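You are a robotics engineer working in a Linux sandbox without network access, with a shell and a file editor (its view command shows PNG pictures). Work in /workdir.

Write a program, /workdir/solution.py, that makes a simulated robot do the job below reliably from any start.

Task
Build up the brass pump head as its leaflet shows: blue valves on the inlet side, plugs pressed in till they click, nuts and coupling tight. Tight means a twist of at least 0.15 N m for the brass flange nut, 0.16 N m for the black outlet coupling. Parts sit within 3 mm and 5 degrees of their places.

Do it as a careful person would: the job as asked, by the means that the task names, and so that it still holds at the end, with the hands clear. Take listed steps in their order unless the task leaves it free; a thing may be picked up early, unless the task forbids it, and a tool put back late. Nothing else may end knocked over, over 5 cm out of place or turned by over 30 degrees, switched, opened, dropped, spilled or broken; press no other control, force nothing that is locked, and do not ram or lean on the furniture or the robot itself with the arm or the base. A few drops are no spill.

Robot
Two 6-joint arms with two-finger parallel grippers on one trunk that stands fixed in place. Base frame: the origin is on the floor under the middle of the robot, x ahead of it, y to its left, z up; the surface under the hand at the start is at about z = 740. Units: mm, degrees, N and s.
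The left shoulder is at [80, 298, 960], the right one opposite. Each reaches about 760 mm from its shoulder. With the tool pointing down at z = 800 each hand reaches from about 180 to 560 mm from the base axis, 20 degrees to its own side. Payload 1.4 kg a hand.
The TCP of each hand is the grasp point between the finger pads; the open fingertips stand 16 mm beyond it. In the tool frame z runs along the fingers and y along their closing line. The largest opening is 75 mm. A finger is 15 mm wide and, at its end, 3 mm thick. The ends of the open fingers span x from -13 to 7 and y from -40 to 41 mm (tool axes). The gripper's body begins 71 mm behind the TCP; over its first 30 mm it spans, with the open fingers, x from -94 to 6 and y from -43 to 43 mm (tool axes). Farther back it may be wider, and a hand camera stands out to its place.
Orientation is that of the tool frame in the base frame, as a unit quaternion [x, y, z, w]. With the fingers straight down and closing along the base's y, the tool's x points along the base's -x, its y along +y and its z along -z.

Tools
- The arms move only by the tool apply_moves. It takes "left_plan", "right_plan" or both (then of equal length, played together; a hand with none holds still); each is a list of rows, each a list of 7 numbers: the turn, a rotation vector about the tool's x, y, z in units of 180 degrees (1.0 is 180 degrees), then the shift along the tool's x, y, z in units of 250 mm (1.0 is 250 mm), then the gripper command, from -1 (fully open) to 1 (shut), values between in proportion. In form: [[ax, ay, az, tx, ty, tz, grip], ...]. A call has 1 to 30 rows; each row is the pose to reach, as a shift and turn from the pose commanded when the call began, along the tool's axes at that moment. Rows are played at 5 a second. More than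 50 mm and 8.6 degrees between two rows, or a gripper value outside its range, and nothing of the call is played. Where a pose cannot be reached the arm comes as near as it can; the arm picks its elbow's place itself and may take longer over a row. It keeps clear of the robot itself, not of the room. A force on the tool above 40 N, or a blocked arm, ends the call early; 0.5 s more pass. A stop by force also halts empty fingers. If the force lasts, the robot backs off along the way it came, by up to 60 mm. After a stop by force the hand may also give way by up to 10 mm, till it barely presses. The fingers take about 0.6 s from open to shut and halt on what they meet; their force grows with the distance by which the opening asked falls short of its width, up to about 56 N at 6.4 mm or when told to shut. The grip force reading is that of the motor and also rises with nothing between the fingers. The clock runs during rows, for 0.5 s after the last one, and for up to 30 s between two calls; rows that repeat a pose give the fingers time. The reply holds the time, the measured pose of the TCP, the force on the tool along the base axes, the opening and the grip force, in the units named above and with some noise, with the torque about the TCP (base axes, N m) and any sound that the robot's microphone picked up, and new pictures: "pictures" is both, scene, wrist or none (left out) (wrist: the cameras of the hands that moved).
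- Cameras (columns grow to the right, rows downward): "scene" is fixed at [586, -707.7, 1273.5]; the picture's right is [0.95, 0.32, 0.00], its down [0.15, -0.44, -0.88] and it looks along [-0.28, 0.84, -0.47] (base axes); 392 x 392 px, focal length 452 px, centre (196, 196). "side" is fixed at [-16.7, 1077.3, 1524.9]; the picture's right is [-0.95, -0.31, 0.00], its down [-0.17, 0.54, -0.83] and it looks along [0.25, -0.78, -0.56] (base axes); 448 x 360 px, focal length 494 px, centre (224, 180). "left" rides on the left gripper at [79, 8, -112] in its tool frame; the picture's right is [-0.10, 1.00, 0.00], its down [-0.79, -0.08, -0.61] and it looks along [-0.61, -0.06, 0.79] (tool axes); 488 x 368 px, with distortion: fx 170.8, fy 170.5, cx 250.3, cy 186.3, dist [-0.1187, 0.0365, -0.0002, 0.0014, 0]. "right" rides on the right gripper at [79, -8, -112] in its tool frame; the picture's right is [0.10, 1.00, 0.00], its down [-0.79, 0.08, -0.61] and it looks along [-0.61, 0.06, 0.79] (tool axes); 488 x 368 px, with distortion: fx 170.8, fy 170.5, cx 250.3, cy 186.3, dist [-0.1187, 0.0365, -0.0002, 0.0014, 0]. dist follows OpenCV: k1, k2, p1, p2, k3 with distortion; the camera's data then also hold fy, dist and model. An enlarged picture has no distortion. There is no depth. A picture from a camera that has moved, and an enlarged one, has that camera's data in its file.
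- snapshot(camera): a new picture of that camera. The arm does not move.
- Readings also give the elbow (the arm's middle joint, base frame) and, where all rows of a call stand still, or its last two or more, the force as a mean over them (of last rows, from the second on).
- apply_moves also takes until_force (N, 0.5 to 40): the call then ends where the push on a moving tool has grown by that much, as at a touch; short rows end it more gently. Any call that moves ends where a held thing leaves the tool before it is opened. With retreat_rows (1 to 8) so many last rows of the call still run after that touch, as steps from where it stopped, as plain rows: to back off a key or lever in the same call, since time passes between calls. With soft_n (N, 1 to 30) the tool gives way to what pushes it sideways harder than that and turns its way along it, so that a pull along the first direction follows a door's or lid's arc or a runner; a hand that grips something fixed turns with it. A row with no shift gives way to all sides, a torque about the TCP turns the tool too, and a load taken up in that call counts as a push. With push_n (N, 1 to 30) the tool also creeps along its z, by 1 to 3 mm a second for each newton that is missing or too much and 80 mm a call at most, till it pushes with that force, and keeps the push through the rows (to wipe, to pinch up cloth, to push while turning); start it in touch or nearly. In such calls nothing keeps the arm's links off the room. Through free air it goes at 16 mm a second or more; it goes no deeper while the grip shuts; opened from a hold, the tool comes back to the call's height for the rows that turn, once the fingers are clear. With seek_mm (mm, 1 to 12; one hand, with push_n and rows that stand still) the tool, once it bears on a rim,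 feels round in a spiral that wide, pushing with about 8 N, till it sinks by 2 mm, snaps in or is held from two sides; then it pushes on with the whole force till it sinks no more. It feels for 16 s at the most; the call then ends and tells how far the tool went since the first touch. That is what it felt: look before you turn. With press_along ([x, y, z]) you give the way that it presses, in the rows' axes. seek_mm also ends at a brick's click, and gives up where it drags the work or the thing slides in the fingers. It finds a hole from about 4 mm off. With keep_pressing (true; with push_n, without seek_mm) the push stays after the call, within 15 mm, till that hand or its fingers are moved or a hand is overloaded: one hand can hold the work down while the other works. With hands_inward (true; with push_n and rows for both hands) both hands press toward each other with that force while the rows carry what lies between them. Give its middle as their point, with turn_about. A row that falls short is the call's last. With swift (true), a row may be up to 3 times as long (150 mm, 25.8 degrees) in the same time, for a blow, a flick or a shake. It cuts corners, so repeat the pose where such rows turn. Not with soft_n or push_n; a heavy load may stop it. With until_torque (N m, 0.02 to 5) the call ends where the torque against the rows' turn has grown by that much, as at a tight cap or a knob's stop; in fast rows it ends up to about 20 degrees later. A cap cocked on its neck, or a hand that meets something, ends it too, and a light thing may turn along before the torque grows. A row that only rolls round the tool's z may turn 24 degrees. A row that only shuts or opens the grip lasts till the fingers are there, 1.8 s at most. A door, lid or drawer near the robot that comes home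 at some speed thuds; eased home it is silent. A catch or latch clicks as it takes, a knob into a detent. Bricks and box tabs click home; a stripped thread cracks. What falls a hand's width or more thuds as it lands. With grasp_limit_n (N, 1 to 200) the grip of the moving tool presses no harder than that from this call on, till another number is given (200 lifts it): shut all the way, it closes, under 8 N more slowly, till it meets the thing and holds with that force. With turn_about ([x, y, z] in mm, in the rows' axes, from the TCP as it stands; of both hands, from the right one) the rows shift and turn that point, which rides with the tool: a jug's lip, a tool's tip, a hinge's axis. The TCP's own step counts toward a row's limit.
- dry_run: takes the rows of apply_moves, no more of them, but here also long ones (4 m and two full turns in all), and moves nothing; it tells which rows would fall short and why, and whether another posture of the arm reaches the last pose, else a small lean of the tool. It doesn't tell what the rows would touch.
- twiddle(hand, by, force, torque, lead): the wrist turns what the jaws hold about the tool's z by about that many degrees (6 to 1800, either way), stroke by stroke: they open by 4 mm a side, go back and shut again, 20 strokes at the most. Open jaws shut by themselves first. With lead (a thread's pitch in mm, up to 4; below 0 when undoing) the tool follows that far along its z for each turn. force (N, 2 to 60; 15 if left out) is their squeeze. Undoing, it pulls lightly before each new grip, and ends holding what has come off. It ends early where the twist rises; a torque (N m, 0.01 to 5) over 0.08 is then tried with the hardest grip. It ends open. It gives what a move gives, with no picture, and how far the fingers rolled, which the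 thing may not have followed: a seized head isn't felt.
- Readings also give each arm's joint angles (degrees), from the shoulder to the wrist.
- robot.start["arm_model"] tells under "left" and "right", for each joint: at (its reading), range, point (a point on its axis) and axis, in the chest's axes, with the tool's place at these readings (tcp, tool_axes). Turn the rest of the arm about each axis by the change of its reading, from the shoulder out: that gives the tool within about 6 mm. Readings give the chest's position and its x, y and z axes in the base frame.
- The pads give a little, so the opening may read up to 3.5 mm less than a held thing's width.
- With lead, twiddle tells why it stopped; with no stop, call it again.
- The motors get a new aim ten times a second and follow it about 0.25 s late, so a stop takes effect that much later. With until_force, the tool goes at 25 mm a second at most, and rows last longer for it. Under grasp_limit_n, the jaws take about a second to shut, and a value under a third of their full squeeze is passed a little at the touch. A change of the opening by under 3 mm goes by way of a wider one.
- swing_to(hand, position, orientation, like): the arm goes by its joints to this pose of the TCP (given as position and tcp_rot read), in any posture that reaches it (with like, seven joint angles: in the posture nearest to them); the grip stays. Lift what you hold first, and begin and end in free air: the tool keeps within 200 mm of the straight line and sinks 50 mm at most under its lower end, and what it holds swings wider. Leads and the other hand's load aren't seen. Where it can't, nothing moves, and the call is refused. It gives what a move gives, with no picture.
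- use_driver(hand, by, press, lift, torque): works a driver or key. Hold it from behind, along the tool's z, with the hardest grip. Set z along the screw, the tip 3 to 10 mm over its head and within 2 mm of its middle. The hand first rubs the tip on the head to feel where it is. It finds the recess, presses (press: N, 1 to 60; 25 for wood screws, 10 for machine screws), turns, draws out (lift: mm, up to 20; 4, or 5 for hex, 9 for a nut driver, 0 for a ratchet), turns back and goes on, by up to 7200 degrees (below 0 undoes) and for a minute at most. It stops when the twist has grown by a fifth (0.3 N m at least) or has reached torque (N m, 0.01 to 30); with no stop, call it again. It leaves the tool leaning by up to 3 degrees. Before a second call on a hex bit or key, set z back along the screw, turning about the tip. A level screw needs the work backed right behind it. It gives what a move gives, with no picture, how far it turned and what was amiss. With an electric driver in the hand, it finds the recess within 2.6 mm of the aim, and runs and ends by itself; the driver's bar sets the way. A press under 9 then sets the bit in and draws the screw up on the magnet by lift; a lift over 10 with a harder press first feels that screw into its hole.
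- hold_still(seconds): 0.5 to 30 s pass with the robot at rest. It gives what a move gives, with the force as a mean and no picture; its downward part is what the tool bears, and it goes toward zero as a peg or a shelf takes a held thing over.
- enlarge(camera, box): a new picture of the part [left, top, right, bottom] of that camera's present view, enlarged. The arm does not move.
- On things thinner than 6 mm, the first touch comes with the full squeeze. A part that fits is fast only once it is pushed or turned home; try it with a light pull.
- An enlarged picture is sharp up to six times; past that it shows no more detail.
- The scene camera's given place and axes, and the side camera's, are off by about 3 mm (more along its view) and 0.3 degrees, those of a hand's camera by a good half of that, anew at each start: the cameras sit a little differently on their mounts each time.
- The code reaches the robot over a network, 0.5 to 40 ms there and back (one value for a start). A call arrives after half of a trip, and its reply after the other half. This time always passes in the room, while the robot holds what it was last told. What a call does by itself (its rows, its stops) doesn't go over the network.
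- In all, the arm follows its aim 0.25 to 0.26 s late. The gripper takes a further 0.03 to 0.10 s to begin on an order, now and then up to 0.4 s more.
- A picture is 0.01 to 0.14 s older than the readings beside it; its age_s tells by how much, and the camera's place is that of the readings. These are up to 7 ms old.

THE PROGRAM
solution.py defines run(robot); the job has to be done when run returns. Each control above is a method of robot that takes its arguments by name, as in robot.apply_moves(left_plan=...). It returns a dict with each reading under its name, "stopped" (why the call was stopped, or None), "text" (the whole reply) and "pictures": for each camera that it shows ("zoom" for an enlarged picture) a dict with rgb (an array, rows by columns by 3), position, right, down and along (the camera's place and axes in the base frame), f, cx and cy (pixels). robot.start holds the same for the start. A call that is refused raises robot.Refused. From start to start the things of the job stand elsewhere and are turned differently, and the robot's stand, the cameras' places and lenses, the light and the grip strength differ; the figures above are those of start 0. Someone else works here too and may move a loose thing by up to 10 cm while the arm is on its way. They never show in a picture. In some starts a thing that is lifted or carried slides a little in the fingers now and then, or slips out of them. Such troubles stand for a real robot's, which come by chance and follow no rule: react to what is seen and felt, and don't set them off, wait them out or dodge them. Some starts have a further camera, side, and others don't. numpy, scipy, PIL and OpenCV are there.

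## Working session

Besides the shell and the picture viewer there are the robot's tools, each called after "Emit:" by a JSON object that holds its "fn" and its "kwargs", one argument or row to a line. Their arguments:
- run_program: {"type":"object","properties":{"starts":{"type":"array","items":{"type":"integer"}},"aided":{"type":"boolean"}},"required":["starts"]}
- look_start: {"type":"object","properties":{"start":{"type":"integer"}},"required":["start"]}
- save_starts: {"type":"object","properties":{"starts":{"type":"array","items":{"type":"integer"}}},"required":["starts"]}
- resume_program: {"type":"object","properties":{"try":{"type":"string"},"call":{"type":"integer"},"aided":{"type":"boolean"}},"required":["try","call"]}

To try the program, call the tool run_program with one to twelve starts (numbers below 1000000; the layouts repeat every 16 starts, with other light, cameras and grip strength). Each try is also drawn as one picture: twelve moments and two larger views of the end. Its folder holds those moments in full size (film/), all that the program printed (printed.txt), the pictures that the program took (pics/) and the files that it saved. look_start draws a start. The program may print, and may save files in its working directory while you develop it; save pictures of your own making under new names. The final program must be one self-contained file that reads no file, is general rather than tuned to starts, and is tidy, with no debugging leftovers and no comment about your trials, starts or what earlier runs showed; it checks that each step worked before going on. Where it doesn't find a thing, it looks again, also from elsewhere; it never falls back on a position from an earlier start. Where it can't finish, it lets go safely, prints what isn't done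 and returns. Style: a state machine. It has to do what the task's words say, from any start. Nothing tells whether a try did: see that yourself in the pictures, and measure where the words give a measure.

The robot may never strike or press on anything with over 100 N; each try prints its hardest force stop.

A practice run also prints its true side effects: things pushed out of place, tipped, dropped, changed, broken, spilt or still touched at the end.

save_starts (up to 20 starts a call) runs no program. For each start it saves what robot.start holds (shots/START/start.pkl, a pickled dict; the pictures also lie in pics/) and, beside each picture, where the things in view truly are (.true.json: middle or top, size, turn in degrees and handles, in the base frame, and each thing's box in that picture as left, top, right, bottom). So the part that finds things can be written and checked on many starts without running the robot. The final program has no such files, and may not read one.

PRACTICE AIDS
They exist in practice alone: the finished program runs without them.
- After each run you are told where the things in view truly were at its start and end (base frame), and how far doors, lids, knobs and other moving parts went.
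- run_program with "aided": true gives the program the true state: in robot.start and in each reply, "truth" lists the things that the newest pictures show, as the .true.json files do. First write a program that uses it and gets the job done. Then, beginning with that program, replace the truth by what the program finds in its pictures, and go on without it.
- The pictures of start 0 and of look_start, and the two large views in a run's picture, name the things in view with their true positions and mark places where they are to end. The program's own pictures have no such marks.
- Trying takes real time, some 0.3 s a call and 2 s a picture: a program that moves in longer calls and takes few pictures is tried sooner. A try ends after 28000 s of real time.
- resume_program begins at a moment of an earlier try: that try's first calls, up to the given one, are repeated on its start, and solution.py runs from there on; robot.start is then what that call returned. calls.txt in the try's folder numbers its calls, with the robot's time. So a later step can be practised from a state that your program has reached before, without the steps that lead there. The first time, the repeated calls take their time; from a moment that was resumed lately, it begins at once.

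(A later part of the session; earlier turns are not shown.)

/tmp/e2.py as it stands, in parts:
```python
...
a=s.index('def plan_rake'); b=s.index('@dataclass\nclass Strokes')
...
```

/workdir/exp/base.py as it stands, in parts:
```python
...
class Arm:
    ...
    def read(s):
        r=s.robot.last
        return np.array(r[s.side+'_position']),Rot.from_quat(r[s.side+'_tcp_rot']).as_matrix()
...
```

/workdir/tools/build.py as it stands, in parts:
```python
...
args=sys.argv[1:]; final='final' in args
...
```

```bash
cd /workdir && python3 tools/build.py final && cat > /tmp/tidy.py <<'E'
import ast,re,collections
t=open('/workdir/solution.py').read(); tree=ast.parse(t)
words=collections.Counter()
for n in ast.walk(tree):
    if isinstance(n,ast.Name) and isinstance(n.ctx,ast.Load): words[n.id]+=1
    if isinstance(n,ast.Attribute) and isinstance(n.ctx,ast.Load): words[n.attr]+=1
defs=[]
for n in ast.walk(tree):
    if isinstance(n,(ast.FunctionDef,ast.ClassDef)): defs.append(n.name)
    if isinstance(n,ast.Name) and isinstance(n.ctx,ast.Store): defs.append(n.id)
    if isinstance(n,ast.Attribute) and isinstance(n.ctx,ast.Store): defs.append(n.attr)
    if isinstance(n,ast.alias): defs.append(n.asname or n.name)
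print('unused',sorted({d for d in defs if not words[d] and not words[d.upper()] and not d.startswith('__')}))
for f in ast.walk(tree):
    if isinstance(f,ast.FunctionDef):
        st={n.id for n in ast.walk(f) if isinstance(n,ast.Name) and isinstance(n.ctx,ast.Store)}|{a.arg for a in f.args.args}
        ld={n.id for n in ast.walk(f) if isinstance(n,ast.Name) and isinstance(n.ctx,ast.Load)}
        if st-ld-{'_','self'}: print(f.name,st-ld)
print('long',[(i+1,len(l)) for i,l in enumerate(t.split('\n')) if len(l)>120])
print(re.findall(r'.*(?:note\(|peek\(|open\(|trial|debug|\bstarts?\b.*#).*',t))
E
python3 /tmp/tidy.py; sed -n 32,200p src/a_geometry.py; cat src/b_shapes.py
```

```text
built ['final'] 2101
unused ['OUTLET_TOP', 'PORT_TOP', 'STUD_TOP', '_', 'run']
probes {'view'}
edges {'eye'}
long [(1080, 129), (1128, 121), (1238, 125), (1247, 132), (1302, 124), (1397, 124), (1446, 121), (1731, 125), (1768, 125), (1770, 124), (1805, 126), (1808, 132), (1815, 127), (1828, 148), (2024, 122)]
[]
def skew(v):
    return np.array([[0, -v[2], v[1]], [v[2], 0, -v[0]], [-v[1], v[0], 0]])


def wrap(angle, period=2 * math.pi):
    return (angle + period / 2) % period - period / 2


def ring(n, start=0.0):
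    angles = start + np.arange(n) * 2 * math.pi / n
    return np.c_[np.cos(angles), np.sin(angles), np.zeros(n)]


def spread(shift, angle):
    """Covariance of a twist from its deviations in mm and degrees (one number or three each)."""
    return np.diag(np.r_[np.ones(3) * shift, np.ones(3) * angle * DEG] ** 2)


class Pose:
    """A rigid placement or a stack of them; pose @ other chains two of them or moves points."""

    def __init__(self, p=(0, 0, 0), R=np.eye(3)):
        self.p, self.R = np.asarray(p, float), np.asarray(R, float)
        if self.p.shape[:-1] != self.R.shape[:-2]:
            self.p, self.R = self.p + 0 * self.R[..., 0], self.R + 0 * self.p[..., None]

    def __matmul__(self, other):
        if isinstance(other, Pose):
            return Pose((self.R @ other.p[..., None])[..., 0] + self.p, self.R @ other.R)
        points = np.asarray(other)
        return points @ self.R.swapaxes(-1, -2) + (self.p if points.ndim == 1 else self.p[..., None, :])

    def __getitem__(self, k):
        return Pose(self.p[k], self.R[k])

    @property
    def inv(self):
        return Pose(-(self.p[..., None, :] @ self.R)[..., 0, :], self.R.swapaxes(-1, -2))

    @property
    def up(self):
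        return self.R[..., 2]

    @property
    def tilt(self):
        return np.arccos(np.clip(self.R[..., 2, 2], -1, 1))

    @property
    def yaw(self):
        return np.arctan2(self.R[..., 1, 0] - self.R[..., 0, 1], self.R[..., 0, 0] + self.R[..., 1, 1])

    @property
    def adjoint(self):
        """Turns a twist in this pose's own axes into one in the outer axes."""
        return np.block([[self.R, skew(self.p) @ self.R], [np.zeros((3, 3)), self.R]])

    def shifted(self, shift):
        return Pose(self.p + shift, self.R)

    def twisted(self, twist):
        return self @ Pose(twist[..., :3], turn(twist[..., 3:]))

    def twist_to(self, other):
        step = self.inv @ other
        return np.concatenate([step.p, rotvec(step.R)], -1)


def spin(axis, angle):
    """The turn about an axis by an angle, or a stack of turns for several angles."""
    return Pose(R=turn(np.multiply.outer(angle, axis)))


def ball(centre, radius):
    """Points all over a sphere."""
    return centre + radius * np.r_[ring(8), [Z, -Z], (ring(8) + Z) * 0.71, (ring(8) - Z) * 0.71]


def spread_about(pose, pivot, shift, angle):
    """Covariance of a pose's twist, from deviations given in the frame pivot."""
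    adjoint = (pose.inv @ pivot).adjoint
    return adjoint @ spread(shift, angle) @ adjoint.T


def combinations(*choices):
    """For each list of choices, a column of the table that combines them in every way."""
    return [column.ravel() for column in np.meshgrid(*choices, indexing="ij")]
# ----------------------------------------------------------------------------------------------
# Shapes of the pump head, its parts and the gripper
# ----------------------------------------------------------------------------------------------

MAT, PLATE, BRASS, RED, BLUE, BLACK, STEEL, WOOD, ANY = range(9)
FACETS = 16
FAR = 25.0    # gaps are not measured beyond this
MAT_Z = 740.0


class Solid:
    """A convex body of one stuff. 'lines' names its sharp edges: top, bottom, side."""

    def moved(self, shift):
        other = copy.copy(self)
        other.z0, other.z1, other.at = self.z0 + shift[2], self.z1 + shift[2], self.at + shift * (X + Y)
        other.offsets, other.corners = self.offsets + self.normals @ shift, self.corners + shift
        other.holes = [(x + shift[0], y + shift[1], r) for x, y, r in self.holes]
        return other


class Round(Solid):
    """An upright cylinder or cone stump."""

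    def __init__(self, stuff, z0, z1, r0, r1=None, at=(0, 0), lines="tbs", holes=()):
        self.stuff, self.z0, self.z1, self.lines, self.holes = stuff, z0, z1, lines, holes
        self.r0, self.r1, self.at = r0, r0 if r1 is None else r1, np.r_[at, 0.0]
        self.slope = (self.r0 - self.r1) / (z1 - z0)
        inset = math.cos(math.pi / FACETS)
        sides = ring(FACETS) + self.slope * inset * Z
        self.normals = np.r_[sides, [Z, -Z]]
        self.offsets = np.r_[sides @ (self.at + z0 * Z) + r0 * inset, z1, -z0]
        self.corners = self.at + np.r_[ring(FACETS) * r0 + z0 * Z, ring(FACETS) * self.r1 + z1 * Z]

    def edges(self, eye, step):
        if "t" in self.lines:
            yield circle_samples(self.at + self.z1 * Z, self.r1, step)
        if "b" in self.lines:
            yield circle_samples(self.at + self.z0 * Z, self.r0, step)
        to_eye = eye - self.at
        cosine = (self.r0 - self.slope * (eye[2] - self.z0)) / (norm(to_eye[:2]) + 1e-9)
        if "s" in self.lines and abs(cosine) < 1:
            for sign in (-1, 1):
                out = ring(1, math.atan2(to_eye[1], to_eye[0]) + sign * math.acos(cosine))[0]
                yield line_samples(self.at + out * self.r0 + self.z0 * Z,
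                                   self.at + out * self.r1 + self.z1 * Z, step)


class Prism(Solid):
    """An upright prism over a convex outline that runs anticlockwise."""

    def __init__(self, stuff, z0, z1, outline, lines="tbs", holes=()):
        self.stuff, self.z0, self.z1, self.lines, self.holes = stuff, z0, z1, lines, holes
        self.at = np.c_[np.array(outline, float)[:, :2], np.zeros(len(outline))]
        sides = unit(np.cross(np.roll(self.at, -1, 0) - self.at, Z))
        repeat = np.arange(FACETS) % len(sides)
        self.normals = np.r_[sides[repeat], [Z, -Z]]
        self.offsets = np.r_[(sides * self.at).sum(1)[repeat], z1, -z0]
        self.corners = np.r_[self.at + z0 * Z, self.at + z1 * Z]

    def edges(self, eye, step):
        for a, b in zip(self.at, np.roll(self.at, -1, 0)):
            if "t" in self.lines:
                yield line_samples(a + self.z1 * Z, b + self.z1 * Z, step)
            if "b" in self.lines:
                yield line_samples(a + self.z0 * Z, b + self.z0 * Z, step)
            if "s" in self.lines:
                yield line_samples(a + self.z0 * Z, a + self.z1 * Z, step)


def box(stuff, x0, x1, y0, y1, z0, z1, **more):
    return Prism(stuff, z0, z1, [(x0, y0), (x1, y0), (x1, y1), (x0, y1)], **more)


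def circle_samples(centre, radius, step):
    out = ring(max(10, round(2 * math.pi * radius / step)))
    return centre + radius * out, np.cross(Z, out)


def line_samples(a, b, step):
    n = max(1, round(norm(b - a) / step))
    return a + np.outer((np.arange(n) + 0.5) / n, b - a), np.tile(unit(b - a), (n, 1))


class Shape:
    """A union of convex solids."""

    def __init__(self, solids):
        self.solids = solids
        self.normals = np.array([s.normals for s in solids], np.float32)
        self.offsets = np.array([s.offsets for s in solids], np.float32)
        self.stuffs = np.array([s.stuff for s in solids])
        self.centres = np.array([s.corners.mean(0) for s in solids])
        self.radii = np.array([norm(s.corners - s.corners.mean(0), axis=1).max() for s in solids])
        self.corners = np.concatenate([s.corners for s in solids])
        self.middle = (self.corners.min(0) + self.corners.max(0)) / 2
        self.radius = norm(self.corners - self.middle, axis=1).max()
        self.height = self.corners[:, 2].max()

    def edges(self, eye, step):
        """Points on the sharp edges and on the outline as seen from eye, with their tangents."""
        found = [e for s in self.solids for e in s.edges(eye, step)]
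        found += [circle_samples(np.array([x, y, s.z1]), r, step * 0.7)
                  for s in self.solids for x, y, r in s.holes]
        return tuple(np.concatenate(column) for column in zip(*found))

    def cast(self, eye, rays):
        """Distance and stuff of the first hit of each unit ray; inf and MAT where there is none."""
        to_centres = self.centres - eye
        miss = (to_centres ** 2).sum(1) - (rays @ to_centres.T) ** 2
        ray, solid = np.nonzero(miss < self.radii ** 2)
        rate = np.einsum("nk,npk->np", rays[ray].astype(np.float32), self.normals[solid]) + 1e-9
        reach = (self.offsets - self.normals @ eye)[solid] / rate
        enter = np.where(rate < 0, reach, 0).max(1, initial=0)
        leave = np.where(rate > 0, reach, np.inf).min(1, initial=np.inf)
        hits = np.full(miss.shape, np.inf)
        hits[ray, solid] = np.where(enter < leave, enter, np.inf)
        distance = hits.min(1)
        return distance, np.where(np.isfinite(distance), self.stuffs[hits.argmin(1)], MAT)

    def gaps(self, centres, radii):
        """How far each ball of a stack of clouds is from the shape, up to FAR."""
        clouds = len(centres)
        centres, radii = centres.reshape(-1, 3), np.tile(radii, clouds)
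        gaps = np.full(len(centres), FAR)
        near = np.flatnonzero(box_distance(centres, self.corners) < radii + FAR)
        for solid in self.solids if len(near) else ():
            k = near[box_distance(centres[near], solid.corners) < radii[near] + gaps[near]]
            beyond = centres[k] @ solid.normals.T - solid.offsets
            aside, over = beyond[:, :-2].max(1), beyond[:, -2:].max(1)
            distance = np.where((aside > 0) & (over > 0), np.hypot(aside, over), np.maximum(aside, over))
            gaps[k] = np.minimum(gaps[k], distance - radii[k])
        return gaps.reshape(clouds, -1)


def box_distance(points, corners):
    beyond = np.maximum(corners.min(0) - points, points - corners.max(0))
    return np.maximum(np.maximum(beyond[:, 0], beyond[:, 1]), beyond[:, 2])


# The head's frame lies on the mat under the middle of the six ports, with x from the inlet row to
# the outlet row and the threaded outlet towards -y.
ROW_X, PORT_Y, STUD_Y = 27.0, 43.0, 76.0
PORTS = [(x, y) for x in (-ROW_X, ROW_X) for y in (-PORT_Y, 0.0, PORT_Y)]
STUDS = [(x, y) for x in (-ROW_X, ROW_X) for y in (-STUD_Y, STUD_Y)]
OUTLET = (0.0, -128.0)
PORT_TOP, STUD_TOP, OUTLET_TOP = 56.0, 89.0, 76.0
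HEAD = Shape(
    [box(PLATE, -71.7, 71.7, -159.7, 121.7, 1, 7.5),
     box(BRASS, -47.1, 47.1, -91.5, 91.5, 10.5, 32.2, lines="tb"),
     box(BRASS, -16.5, 16.5, -144.5, -91.5, 10.5, 38.5, lines="tb"),
     box(ANY, -13, 13, 91.5, 116, 7.5, 36, lines=""),
     Round(BRASS, 38.5, 52.1, 15, at=OUTLET, lines="ts"),
     Round(BRASS, 52.1, 75.3, 11.8, at=OUTLET, lines="ts", holes=[(*OUTLET, 8.2)])]
    + [box(ANY, x - 3, x + 3, -64, 64, 12, 34, lines="") for x in (-45, 45)]
    + [Round(BRASS, 32.2, 47, 20.5, 17.4, at=at, lines="") for at in PORTS]
    + [Round(BRASS, 47, 55.3, 16.4, at=at, lines="ts", holes=[(*at, 11.4)]) for at in PORTS]
    + [Round(BRASS, 32.2, 48.1, 9.9, at=at, lines="ts") for at in STUDS]
    + [Round(STEEL, 48.1, 88.3, 3.75, at=at, lines="ts") for at in STUDS]
    + [box(BLACK, x - 11, x + 11, y - 8, y + 8, 7.5, 17, lines="") for x in (-56, 56) for y in (-75, 75)]
    + [Round(STEEL, 17, 20.75, 5.6, at=(x, y), lines="t") for x in (-59, 59) for y in (-75, 75)]
    + [Round(STEEL, 7.5, 12.3, 5.6, at=(x, y), lines="t") for x in (-61, 61) for y in (-149, 111)])


def valve_shape(colour):
    return Shape([Round(ANY, 0, 2.6, 11, lines=""), Round(BLACK, 2.6, 4.9, 11, lines="tb"),
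                  Round(ANY, 4.9, 6.2, 11, lines=""), Round(colour, 6.2, 10, 11),
                  Round(colour, 10, 29.3, 7, lines="ts")])


BLUE_VALVE, RED_VALVE = valve_shape(BLUE), valve_shape(RED)
PLUG = Shape([Round(ANY, 0, 2.4, 11, lines="b"), Round(BLACK, 2.4, 4.7, 11, lines="tb"),
              Round(ANY, 4.7, 8, 11, lines=""), Round(ANY, 8, 19, 14, lines="bs"),
              Round(STEEL, 19, 19.6, 14, lines="t")])
NUT = Shape([Round(BRASS, 0.2, 1.8, 11.5, lines="tb"), Prism(BRASS, 1.8, 12.5, ring(6) * 11, lines="s"),
             Round(BRASS, 12.5, 14, 9.5, lines="t", holes=[(0, 0, 4.2)])])
JETTER = Shape([Round(BRASS, 0, 4, 4.5, 7.9, lines="b"), Round(ANY, 4, 7, 7.9, lines=""),
                Round(BRASS, 7, 8.8, 7.9, lines="t"), Round(BRASS, 8.8, 13, 6.3, lines=""),
                Round(BRASS, 13, 25, 7.9, lines="ts"),
                Round(BRASS, 25, 26, 7.9, 6.7, lines="", holes=[(0, 0, 3.2)])])
COUPLING = Shape([Round(BLACK, 0, 26, 18.2), Round(BRASS, 26, 33, 8, lines=""),
                  Round(ANY, 33, 49, 5.8, lines="ts"),
                  Round(STEEL, 49, 50, 5.8, 5, lines="", holes=[(0, 0, 2.7)])])
COVER = Shape([box(BLACK, -15, 15, -90, 90, 0, 8, holes=[(0, y, 5) for y in (-STUD_Y, STUD_Y)])])

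# One finger in the tool's frame as two convex pieces; y counts outwards from its pad.
TIP = 16.0
FINGER = [np.array([(x, y, z) for z, x0, x1, thick in levels for x in (x0, x1) for y in (0, thick)], float)
          for levels in ([(TIP, -7, 7, 3), (-14, -36, 7, 8)],
                         [(-14, -36, 7, 8), (-55, -85, 8, 22), (-72, -96, 8, 24)])]
PALM = np.array([(x, y, z) for x in (-96, 8) for y in (-46, 46) for z in (-62, -200)], float)


def gripper_pieces(width):
    """Corners of the gripper's convex pieces in the tool's frame."""
    return [(piece + Y * width / 2) * [1, side, 1] for piece in FINGER for side in (-1, 1)] + [PALM]
```

```bash
cd /workdir && cat src/c_vision.py
```

```text
# ----------------------------------------------------------------------------------------------
# Seeing: colours are sorted into stuffs, and shapes are fitted first to those, then to edges
# ----------------------------------------------------------------------------------------------

MAT_HUE = np.array([0.13, 0.0, 4.7])


def above(value, limit, softness):
    return 0.5 + 0.5 * np.tanh((value - limit) / softness)


def hues(rgb):
    """How green, how warm and how light each pixel is."""
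    r, g, b = np.moveaxis(np.log(cv2.GaussianBlur(np.asarray(rgb, np.float32), (0, 0), 1.0) + 8), 2, 0)
    return np.dstack([g - (r + b) / 2, (r - b) / 2, g])


def mat_hue(hue, guess=MAT_HUE, reaches=((0.07, 0.2), (0.04, 0.1), (0.03, 0.05))):
    """How the green mat looks among these hues; it serves as the white balance."""
    for reach in reaches:
        near = (abs(hue - guess)[..., :2] < reach).all(-1)
        guess = np.median(hue[near], 0) if near.mean() > 0.025 else guess
    return guess


def camera_pose(picture):
    return Pose(picture["position"], turn(rotvec(np.c_[picture["right"], picture["down"], picture["along"]])))


def picture_box(lens, points, least=0.0):
    """The box in a camera's plain picture round points given in its frame; None if it shows none."""
    points = points[unit(points)[:, 2] > 0.45]
    if not len(points):
        return None
    flat = points[:, :2] / points[:, 2:]
    k1, k2 = lens.get("dist", (0, 0))[:2]
    square = (flat ** 2).sum(1, keepdims=True)
    pixels = flat * (1 + k1 * square + k2 * square ** 2) * lens["f"] + (lens["cx"], lens["cy"])
    middle, half = (pixels.max(0) + pixels.min(0)) / 2, np.maximum(np.ptp(pixels, axis=0), least) / 2
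    low, high = np.maximum(middle - half, 0), np.minimum(middle + half, lens["rgb"].shape[1::-1])
    return np.r_[low, high].tolist() if (high - low > 10).all() else None


class View:
    """An undistorted picture; pose is where its camera is believed to be, doubt the covariance."""

    def __init__(self, picture, tint, pose=None, doubt=spread(3, 0.3)):
        self.pose, self.doubt = camera_pose(picture) if pose is None else pose, doubt
        self.f, self.centre = picture["f"], np.array([picture["cx"], picture["cy"]]) - 0.5
        self.rgb = np.asarray(picture["rgb"], np.float32)
        self.size = np.array(self.rgb.shape[1::-1])
        self.tone = np.log(cv2.GaussianBlur(self.rgb, (0, 0), 0.7) + 60)
        self.hidden, self.screens = np.zeros(self.rgb.shape[:2], np.uint8), []
        self.stuff = self._sort_colours(tint)

    def _sort_colours(self, tint):
        """How well each pixel suits each stuff; tint is the hue that the mat has in this camera."""
        hue = hues(self.rgb)
        green, warm, light = np.moveaxis(hue - mat_hue(hue, tint, [(0.03, 0.05)]) + MAT_HUE * X, 2, 0)
        greenish = above(green, 0.07, 0.02)
        cool, hot = above(-warm, 0.085, 0.03), above(warm, 0.11, 0.04)
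        blue, red = above(-warm, 0.25, 0.05), above(-green, 0.14, 0.05) * hot
        yellow = above(green, 0.1 * warm, 0.03)
        paint = above(green, 0.65 * warm, 0.03) * above(warm, 0.35, 0.05) * above(light, 0.1, 0.1)
        plate, grey = cool * (1 - blue) * above(green, -0.025, 0.02), (1 - greenish) * (1 - hot)
        dark = np.maximum(grey * (1 - plate) * above(-light, -0.6, 0.15), (1 - hot) * above(-light, 0.7, 0.12))
        return np.dstack([greenish * (1 - cool) * (1 - hot), plate, hot * yellow * (1 - paint), red, blue,
                          dark * (1 - blue), grey * above(warm, -0.12, 0.03), hot * (1 - yellow) * (1 - red),
                          np.zeros_like(light)]).astype(np.float32)

    def expect(self, place, covariance):
        """Where a thing should be in the camera's frame, with the camera's doubt added to its own."""
        pose = self.pose.inv @ place
        return pose, covariance + pose.inv.adjoint @ self.doubt @ pose.inv.adjoint.T

    def pixels(self, points):
        """Pixels of points given in the camera's frame."""
        return points[..., :2] / np.maximum(points[..., 2:], 1.0) * self.f + self.centre

    def rays(self, pixels):
        flat = (pixels - self.centre) / self.f
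        return unit(np.concatenate([flat, np.ones_like(flat[..., :1])], -1))

    def on_level(self, pixels, z):
        """The points at height z that these pixels show."""
        rays = self.rays(np.asarray(pixels, float)) @ self.pose.R.T
        return self.pose.p + rays * (z - self.pose.p[2]) / np.minimum(rays[..., 2:], -1e-3)

    def hide(self, corners, margin=3.0):
        """Leaves out what a convex body (in the camera's frame) covers."""
        hull = cv2.convexHull(np.clip(self.pixels(corners), -8000, 8000).astype(np.int32))
        cv2.fillConvexPoly(self.hidden, hull, 1)
        width = round(2 * margin * self.f / max(corners[:, 2].max(), 100.0))
        cv2.polylines(self.hidden, [hull], True, 1, max(1, width))

    def unscreened(self, points):
        """Which points (in the camera's frame) lie behind none of the shapes put up as screens."""
        free = np.ones(len(points), bool)
        for shape, place in self.screens:
            camera = place.inv @ self.pose
            free &= shape.cast(camera.p, unit(points) @ camera.R.T)[0] > norm(points, axis=1) - 0.8
        return free

    def index(self, pixels, border=0):
        """Row and column of pixels, and whether the picture shows them."""
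        at = np.rint(pixels).astype(int)
        inside = ((at >= border) & (at < self.size - border)).all(-1)
        at = np.clip(at, 0, self.size - 1)
        return at[..., 1], at[..., 0], inside & (self.hidden[at[..., 1], at[..., 0]] == 0)


@dataclass
class Fit:
    """A shape's pose in a camera's frame, what the picture told of it, and how well it suits."""
    pose: Pose
    information: np.ndarray
    pull: np.ndarray
    support: float
    count: int


def probes(view, shape, pose, count=700, rim=6.0):
    """Points on a shape and just outside its outline, with the stuff that each should show."""
    eye = pose.inv.p
    ahead = unit(shape.middle - eye)
    across = np.linalg.svd(ahead[None])[2][1:]
    to_corners = shape.corners - eye
    flat = np.clip(to_corners @ across.T / np.maximum(to_corners @ ahead, 1.0)[:, None], -1.5, 1.5)
    depth = norm(shape.middle - eye)
    middle, size, angle = cv2.minAreaRect(flat.astype(np.float32))
    size = np.array(size) + 2 * rim / depth
    step = math.sqrt(size.prod() / count)
    grid = np.stack(np.meshgrid(*(np.linspace(-s / 2, s / 2, round(s / step)) for s in size)), -1)
    rays = unit(ahead + (grid.reshape(-1, 2) @ turn(Z * angle * DEG)[:2, :2].T + middle) @ across)
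    distance, stuff = shape.cast(eye, rays)
    return eye + rays * np.where(np.isfinite(distance), distance, depth)[:, None], stuff


def colour_scores(view, pose, twists, points, stuff):
    """For each twist of the pose, how well the probes show their stuffs, from -1 to 1."""
    moved = points @ (pose.R @ turn(twists[:, 3:])).transpose(0, 2, 1) + (pose @ twists[:, :3])[:, None]
    row, column, shown = view.index(view.pixels(moved))
    outside = stuff == MAT
    main = np.bincount(stuff[~outside], minlength=ANY)[:ANY].argmax()
    suits = np.where(outside, view.stuff[row, column, MAT] - view.stuff[row, column, main],
                     2 * view.stuff[row, column, stuff] - 1) * shown
    inside = ~outside & (stuff != ANY)
    return suits @ (0.6 * inside / max(inside.sum(), 1) + 0.4 * outside / max(outside.sum(), 1))


def fit_colours(view, shape, pose, covariance, rounds=7, samples=160):
    """Searches round a pose for the one whose colours suit best; gives it with its score."""
    random = np.random.default_rng(0)
    scale = np.linalg.cholesky(covariance)
    mean, root, best = np.zeros(6), np.eye(6), np.zeros(6)
    for k in range(rounds):
        if k in (0, rounds // 2):
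            points, stuff = probes(view, shape, pose.twisted(scale @ mean))
        tries = np.r_[[best, mean], mean + random.standard_normal((samples * (1 if k else 3), 6)) @ root.T]
        scores = colour_scores(view, pose, tries @ scale.T, points, stuff)
        order = np.argsort(0.002 * (tries ** 2).sum(1) - scores)
        elite = tries[order[:samples // 8]]
        best, mean = elite[0], elite.mean(0)
        root = np.linalg.cholesky(1.2 * np.cov(elite.T) + 0.1 * root @ root.T)
    return pose.twisted(scale @ mean), scores[order[0]]


def visible_edges(view, shape, pose):
    """Edge points that the picture should show, their normals in it, and the stuff on each side."""
    eye = pose.inv.p
    step = max(4 * norm(shape.middle - eye) / view.f, shape.radius / 55)
    points, tangents = shape.edges(eye, min(step, shape.radius / 8))
    seen = pose @ points
    keep = view.index(view.pixels(seen), 4)[2] & (seen[:, 2] > 20) & view.unscreened(seen)
    keep[keep] = shape.cast(eye, unit(points[keep] - eye))[0] > norm(points[keep] - eye, axis=1) - 0.8
    points, tangents = points[keep], tangents[keep]
    pixels = view.pixels(pose @ points)
    along = unit(view.pixels(pose @ (points + 0.1 * tangents)) - pixels)
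    normals = np.c_[-along[:, 1], along[:, 0]]
    aside = normals * np.maximum(2.0, 0.8 * view.f / seen[keep, 2:])
    sides = [shape.cast(eye, view.rays(pixels + s * aside) @ pose.R)[1] for s in (-1, 1)]
    return points, pixels, normals, sides


def edge_candidates(view, pixels, normals, sides, reach, most=4):
    """Offsets along each normal at which the picture has a likely edge, and their weights."""
    offsets = np.arange(-reach - 1, reach + 1.1, 0.5)
    line = pixels[:, None] + normals[:, None] * offsets[:, None]
    along = np.c_[normals[:, 1], -normals[:, 0]][:, None]
    tone = sum(cv2.remap(view.tone, (line + along * t).astype(np.float32), None, cv2.INTER_CUBIC,
                         borderMode=cv2.BORDER_REPLICATE) for t in (-1.5, 0, 1.5)) / 3
    slope = np.gradient(tone, 0.5, axis=1)
    grey = slope.mean(2, keepdims=True)
    strength = norm(grey + 2 * (slope - grey), axis=2)
    before, here, after = strength[:, :-2], strength[:, 1:-1], strength[:, 2:]
    place = offsets[1:-1] + 0.25 * (after - before) / np.maximum(2 * here - before - after, 1e-6)
    near, far = (view.index(line[:, 1:-1] + normals[:, None] * s)[:2] for s in (-2.5, 2.5))
    a, b = sides[0][:, None], sides[1][:, None]
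    change = view.stuff[(*near, a)] - view.stuff[(*far, a)] + view.stuff[(*far, b)] - view.stuff[(*near, b)]
    suits = np.where(a == b, 0.6, 0.15 + np.clip(change, 0, 0.85))
    weight = ((here > before) & (here >= after)) * suits * here ** 2 / (here ** 2 + 0.06 ** 2)
    top = np.argsort(-weight, axis=1)[:, :most]
    return np.clip(np.take_along_axis(place, top, 1), -99, 99), np.take_along_axis(weight, top, 1)


def fit_edges(view, shape, start, prior, covariance, widths=((5, 3, 2, 1.5), (1.5, 1, 1))):
    """Draws a shape's edges onto the picture's, from the pose start and held by a prior.

    The shape may swell a little as a seventh unknown, so that its size isn't taken for distance.
    """
    pose, stiffness = start, np.eye(7) / 0.15 ** 2
    stiffness[:6, :6] = np.linalg.inv(covariance)
    for stage in widths:
        points, pixels, normals, sides = visible_edges(view, shape, pose)
        if len(points) < 12:
            return Fit(start, np.zeros((6, 6)), np.zeros(6), 0.0, 0)
        places, weights = edge_candidates(view, pixels, normals, sides, 2.5 * stage[0])
        seen = pose @ points
        push = np.c_[normals, -(normals * seen[:, :2]).sum(1) / seen[:, 2]] * view.f / seen[:, 2:] @ pose.R
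        jacobian = np.c_[push, np.cross(points, push), (push * (points - shape.middle)).sum(1) / shape.radius]
        step, back = np.zeros(7), np.r_[pose.twist_to(prior), 0]
        for width in np.repeat(stage, 3):
            likely = weights * np.exp(-0.5 * ((places - (jacobian @ step)[:, None]) / width) ** 2)
            total = likely.sum(1)
            target = (likely * places).sum(1) / (total + 1e-9)
            trust = total / (total + 0.15)
            weighted = jacobian.T * trust * min(1.0, 100 / len(points)) / width
            information = weighted @ jacobian
            step = np.linalg.solve(information + stiffness, weighted @ target + stiffness @ back)
        pose = pose.twisted(step[:6])
    information -= np.outer(information[6], information[6]) / (information[6, 6] + stiffness[6, 6])
    pull = weighted @ (target - jacobian @ step)
    return Fit(pose, information[:6, :6], pull[:6], trust.mean(), len(points))


def surprise(prior, covariance, pose):
    """The squared distance of a pose from a prior, in units of its spread."""
    move = prior.twist_to(pose)
    return move @ np.linalg.solve(covariance, move)


def fit_shape(view, shape, prior, covariance):
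    """Fits edges both from the prior and from where the colours suit, and gives the better fit."""
    starts = (prior, fit_colours(view, shape, prior, covariance)[0])
    return max((fit_edges(view, shape, start, prior, covariance) for start in starts), key=lambda fit: fit.support)
```

```bash
cd /workdir && awk 'length>120 && !/note\(/ {print FILENAME": "$0}' src/[a-z]_*.py; grep -n "probes(" src/*.py tools/*.py | cut -c1-140; nproc
```

```text
src/g_bench.py:         self.built = Shape(HEAD.solids + [s.moved(np.r_[place, kind.seat]) for kind, place in fitted for s in kind.shape.solids])
src/g_bench.py:         row, column, shown = view.index(view.pixels(view.pose.inv @ part.pose @ points[(stuff != MAT) & (stuff != ANY)]))
src/h_plan.py:         height = point[2] - kind.shape.middle[2] + dip(lean) + (kind.tip if part.upright else max(3, kind.shape.height - 17))
src/h_plan.py:     guesses = [pivot @ spin(axis, angle * DEG) @ pivot.inv @ held for axis, angle in ((X, 0), (X, -12), (X, 12), (Y, -24), (Y, 24))]
src/h_plan.py:     spot, heading, tilt, off = combinations(np.argsort(handy)[:40 if kind is COVERS else 12:2], np.arange(0, 360, 30) * DEG,
src/h_plan.py:             level, slipped = (rate(bench, arm, tools[best].shifted(-drop * Z), 0, along[::2], part, way) for drop in (0, 8))
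src/h_plan.py:     tools = upright_grip(kind, heading + lean, lean).shifted(bench.seat(kind, place).p + (kind.rim - kind.seat + 32) * Z)
src/z_main.py:             yield plan_pick(bench, self.arms, part, lambda arm, held: best_set_down(bench, arm, self.kind, held)[1], spurned)
src/z_main.py:         guesses = [view.pose.inv @ Pose(self.seat.p + rise * Z) @ spin(Z, self.seat.yaw if kind is COVERS else step.pose.yaw)
src/z_main.py:         fit = max((fit_edges(view, kind.shape, guess, guess, spread([0.3, 0.3, 2], [0.3, 0.3, 15 if kind is NUTS else 0.3]))
src/z_main.py:         points = np.array([(x, side * y, 0) for side in (-1, 1) for x, y in ((-140, 90), (130, 90), (130, 265), (-140, 265))])
src/z_main.py:         for arm, point in sorted(((self.best_lookout(point), point) for point in points), key=lambda pair: pair[0] is not self.arm):
src/z_main.py:         self.look_down(self.arm if math.isfinite(lookout(self.bench, self.arm, point)[0]) else self.best_lookout(point), point)
src/z_main.py:         parts = sorted(parts[:sum(step.kind is self.kind and step.pose is None for step in self.steps)], key=lambda p: norm(p.middle - self.seat.p))
src/z_main.py:         waits = any(other.kind is NUTS and other.place[0] == step.place[0] and other.pose is None for other in self.steps)
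src/c_vision.py:122:def probes(view, shape, pose, count=700, rim=6.0):
src/c_vision.py:158:            points, stuff = probes(view, shape, pose.twisted(scale @ mean))
src/f_parts.py:100:    colours = colour_scores(view, fit.pose, np.zeros((1, 6)), *probes(view, shape, fit.pose))[0]
src/g_bench.py:108:        points, stuff = probes(view, part.kind.shape, view.pose.inv @ part.pose, 200)
2
```

```bash
cd /workdir && ls src && wc -l src/*.py && awk 'length>120 && !/note\(/ {print FILENAME":"FNR": "$0}' src/[a-z]_*.py; grep -n "PORT_TOP\|STUD_TOP\|OUTLET_TOP" src/*.py; grep -n "probes(" src/*.py
```

```text
a_geometry.py
b_shapes.py
c_vision.py
d_arm.py
e_room.py
f_parts.py
g_bench.py
h_plan.py
i_skills.py
z_main.py
   117 src/a_geometry.py
   196 src/b_shapes.py
   245 src/c_vision.py
   295 src/d_arm.py
    42 src/e_room.py
   112 src/f_parts.py
   168 src/g_bench.py
   290 src/h_plan.py
    98 src/i_skills.py
   542 src/z_main.py
  2105 total
src/g_bench.py:61:         self.built = Shape(HEAD.solids + [s.moved(np.r_[place, kind.seat]) for kind, place in fitted for s in kind.shape.solids])
src/g_bench.py:109:         row, column, shown = view.index(view.pixels(view.pose.inv @ part.pose @ points[(stuff != MAT) & (stuff != ANY)]))
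src/h_plan.py:49:         height = point[2] - kind.shape.middle[2] + dip(lean) + (kind.tip if part.upright else max(3, kind.shape.height - 17))
src/h_plan.py:58:     guesses = [pivot @ spin(axis, angle * DEG) @ pivot.inv @ held for axis, angle in ((X, 0), (X, -12), (X, 12), (Y, -24), (Y, 24))]
src/h_plan.py:113:     spot, heading, tilt, off = combinations(np.argsort(handy)[:40 if kind is COVERS else 12:2], np.arange(0, 360, 30) * DEG,
src/h_plan.py:208:             level, slipped = (rate(bench, arm, tools[best].shifted(-drop * Z), 0, along[::2], part, way) for drop in (0, 8))
src/h_plan.py:257:     tools = upright_grip(kind, heading + lean, lean).shifted(bench.seat(kind, place).p + (kind.rim - kind.seat + 32) * Z)
src/z_main.py:153:             yield plan_pick(bench, self.arms, part, lambda arm, held: best_set_down(bench, arm, self.kind, held)[1], spurned)
src/z_main.py:192:         guesses = [view.pose.inv @ Pose(self.seat.p + rise * Z) @ spin(Z, self.seat.yaw if kind is COVERS else step.pose.yaw)
src/z_main.py:194:         fit = max((fit_edges(view, kind.shape, guess, guess, spread([0.3, 0.3, 2], [0.3, 0.3, 15 if kind is NUTS else 0.3]))
src/z_main.py:230:         points = np.array([(x, side * y, 0) for side in (-1, 1) for x, y in ((-140, 90), (130, 90), (130, 265), (-140, 265))])
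src/z_main.py:233:         for arm, point in sorted(((self.best_lookout(point), point) for point in points), key=lambda pair: pair[0] is not self.arm):
src/z_main.py:240:         self.look_down(self.arm if math.isfinite(lookout(self.bench, self.arm, point)[0]) else self.best_lookout(point), point)
src/z_main.py:253:         parts = sorted(parts[:sum(step.kind is self.kind and step.pose is None for step in self.steps)], key=lambda p: norm(p.middle - self.seat.p))
src/z_main.py:463:         waits = any(other.kind is NUTS and other.place[0] == step.place[0] and other.pose is None for other in self.steps)
src/b_shapes.py:147:PORT_TOP, STUD_TOP, OUTLET_TOP = 56.0, 89.0, 76.0
src/c_vision.py:122:def probes(view, shape, pose, count=700, rim=6.0):
src/c_vision.py:158:            points, stuff = probes(view, shape, pose.twisted(scale @ mean))
src/f_parts.py:100:    colours = colour_scores(view, fit.pose, np.zeros((1, 6)), *probes(view, shape, fit.pose))[0]
src/g_bench.py:108:        points, stuff = probes(view, part.kind.shape, view.pose.inv @ part.pose, 200)
```

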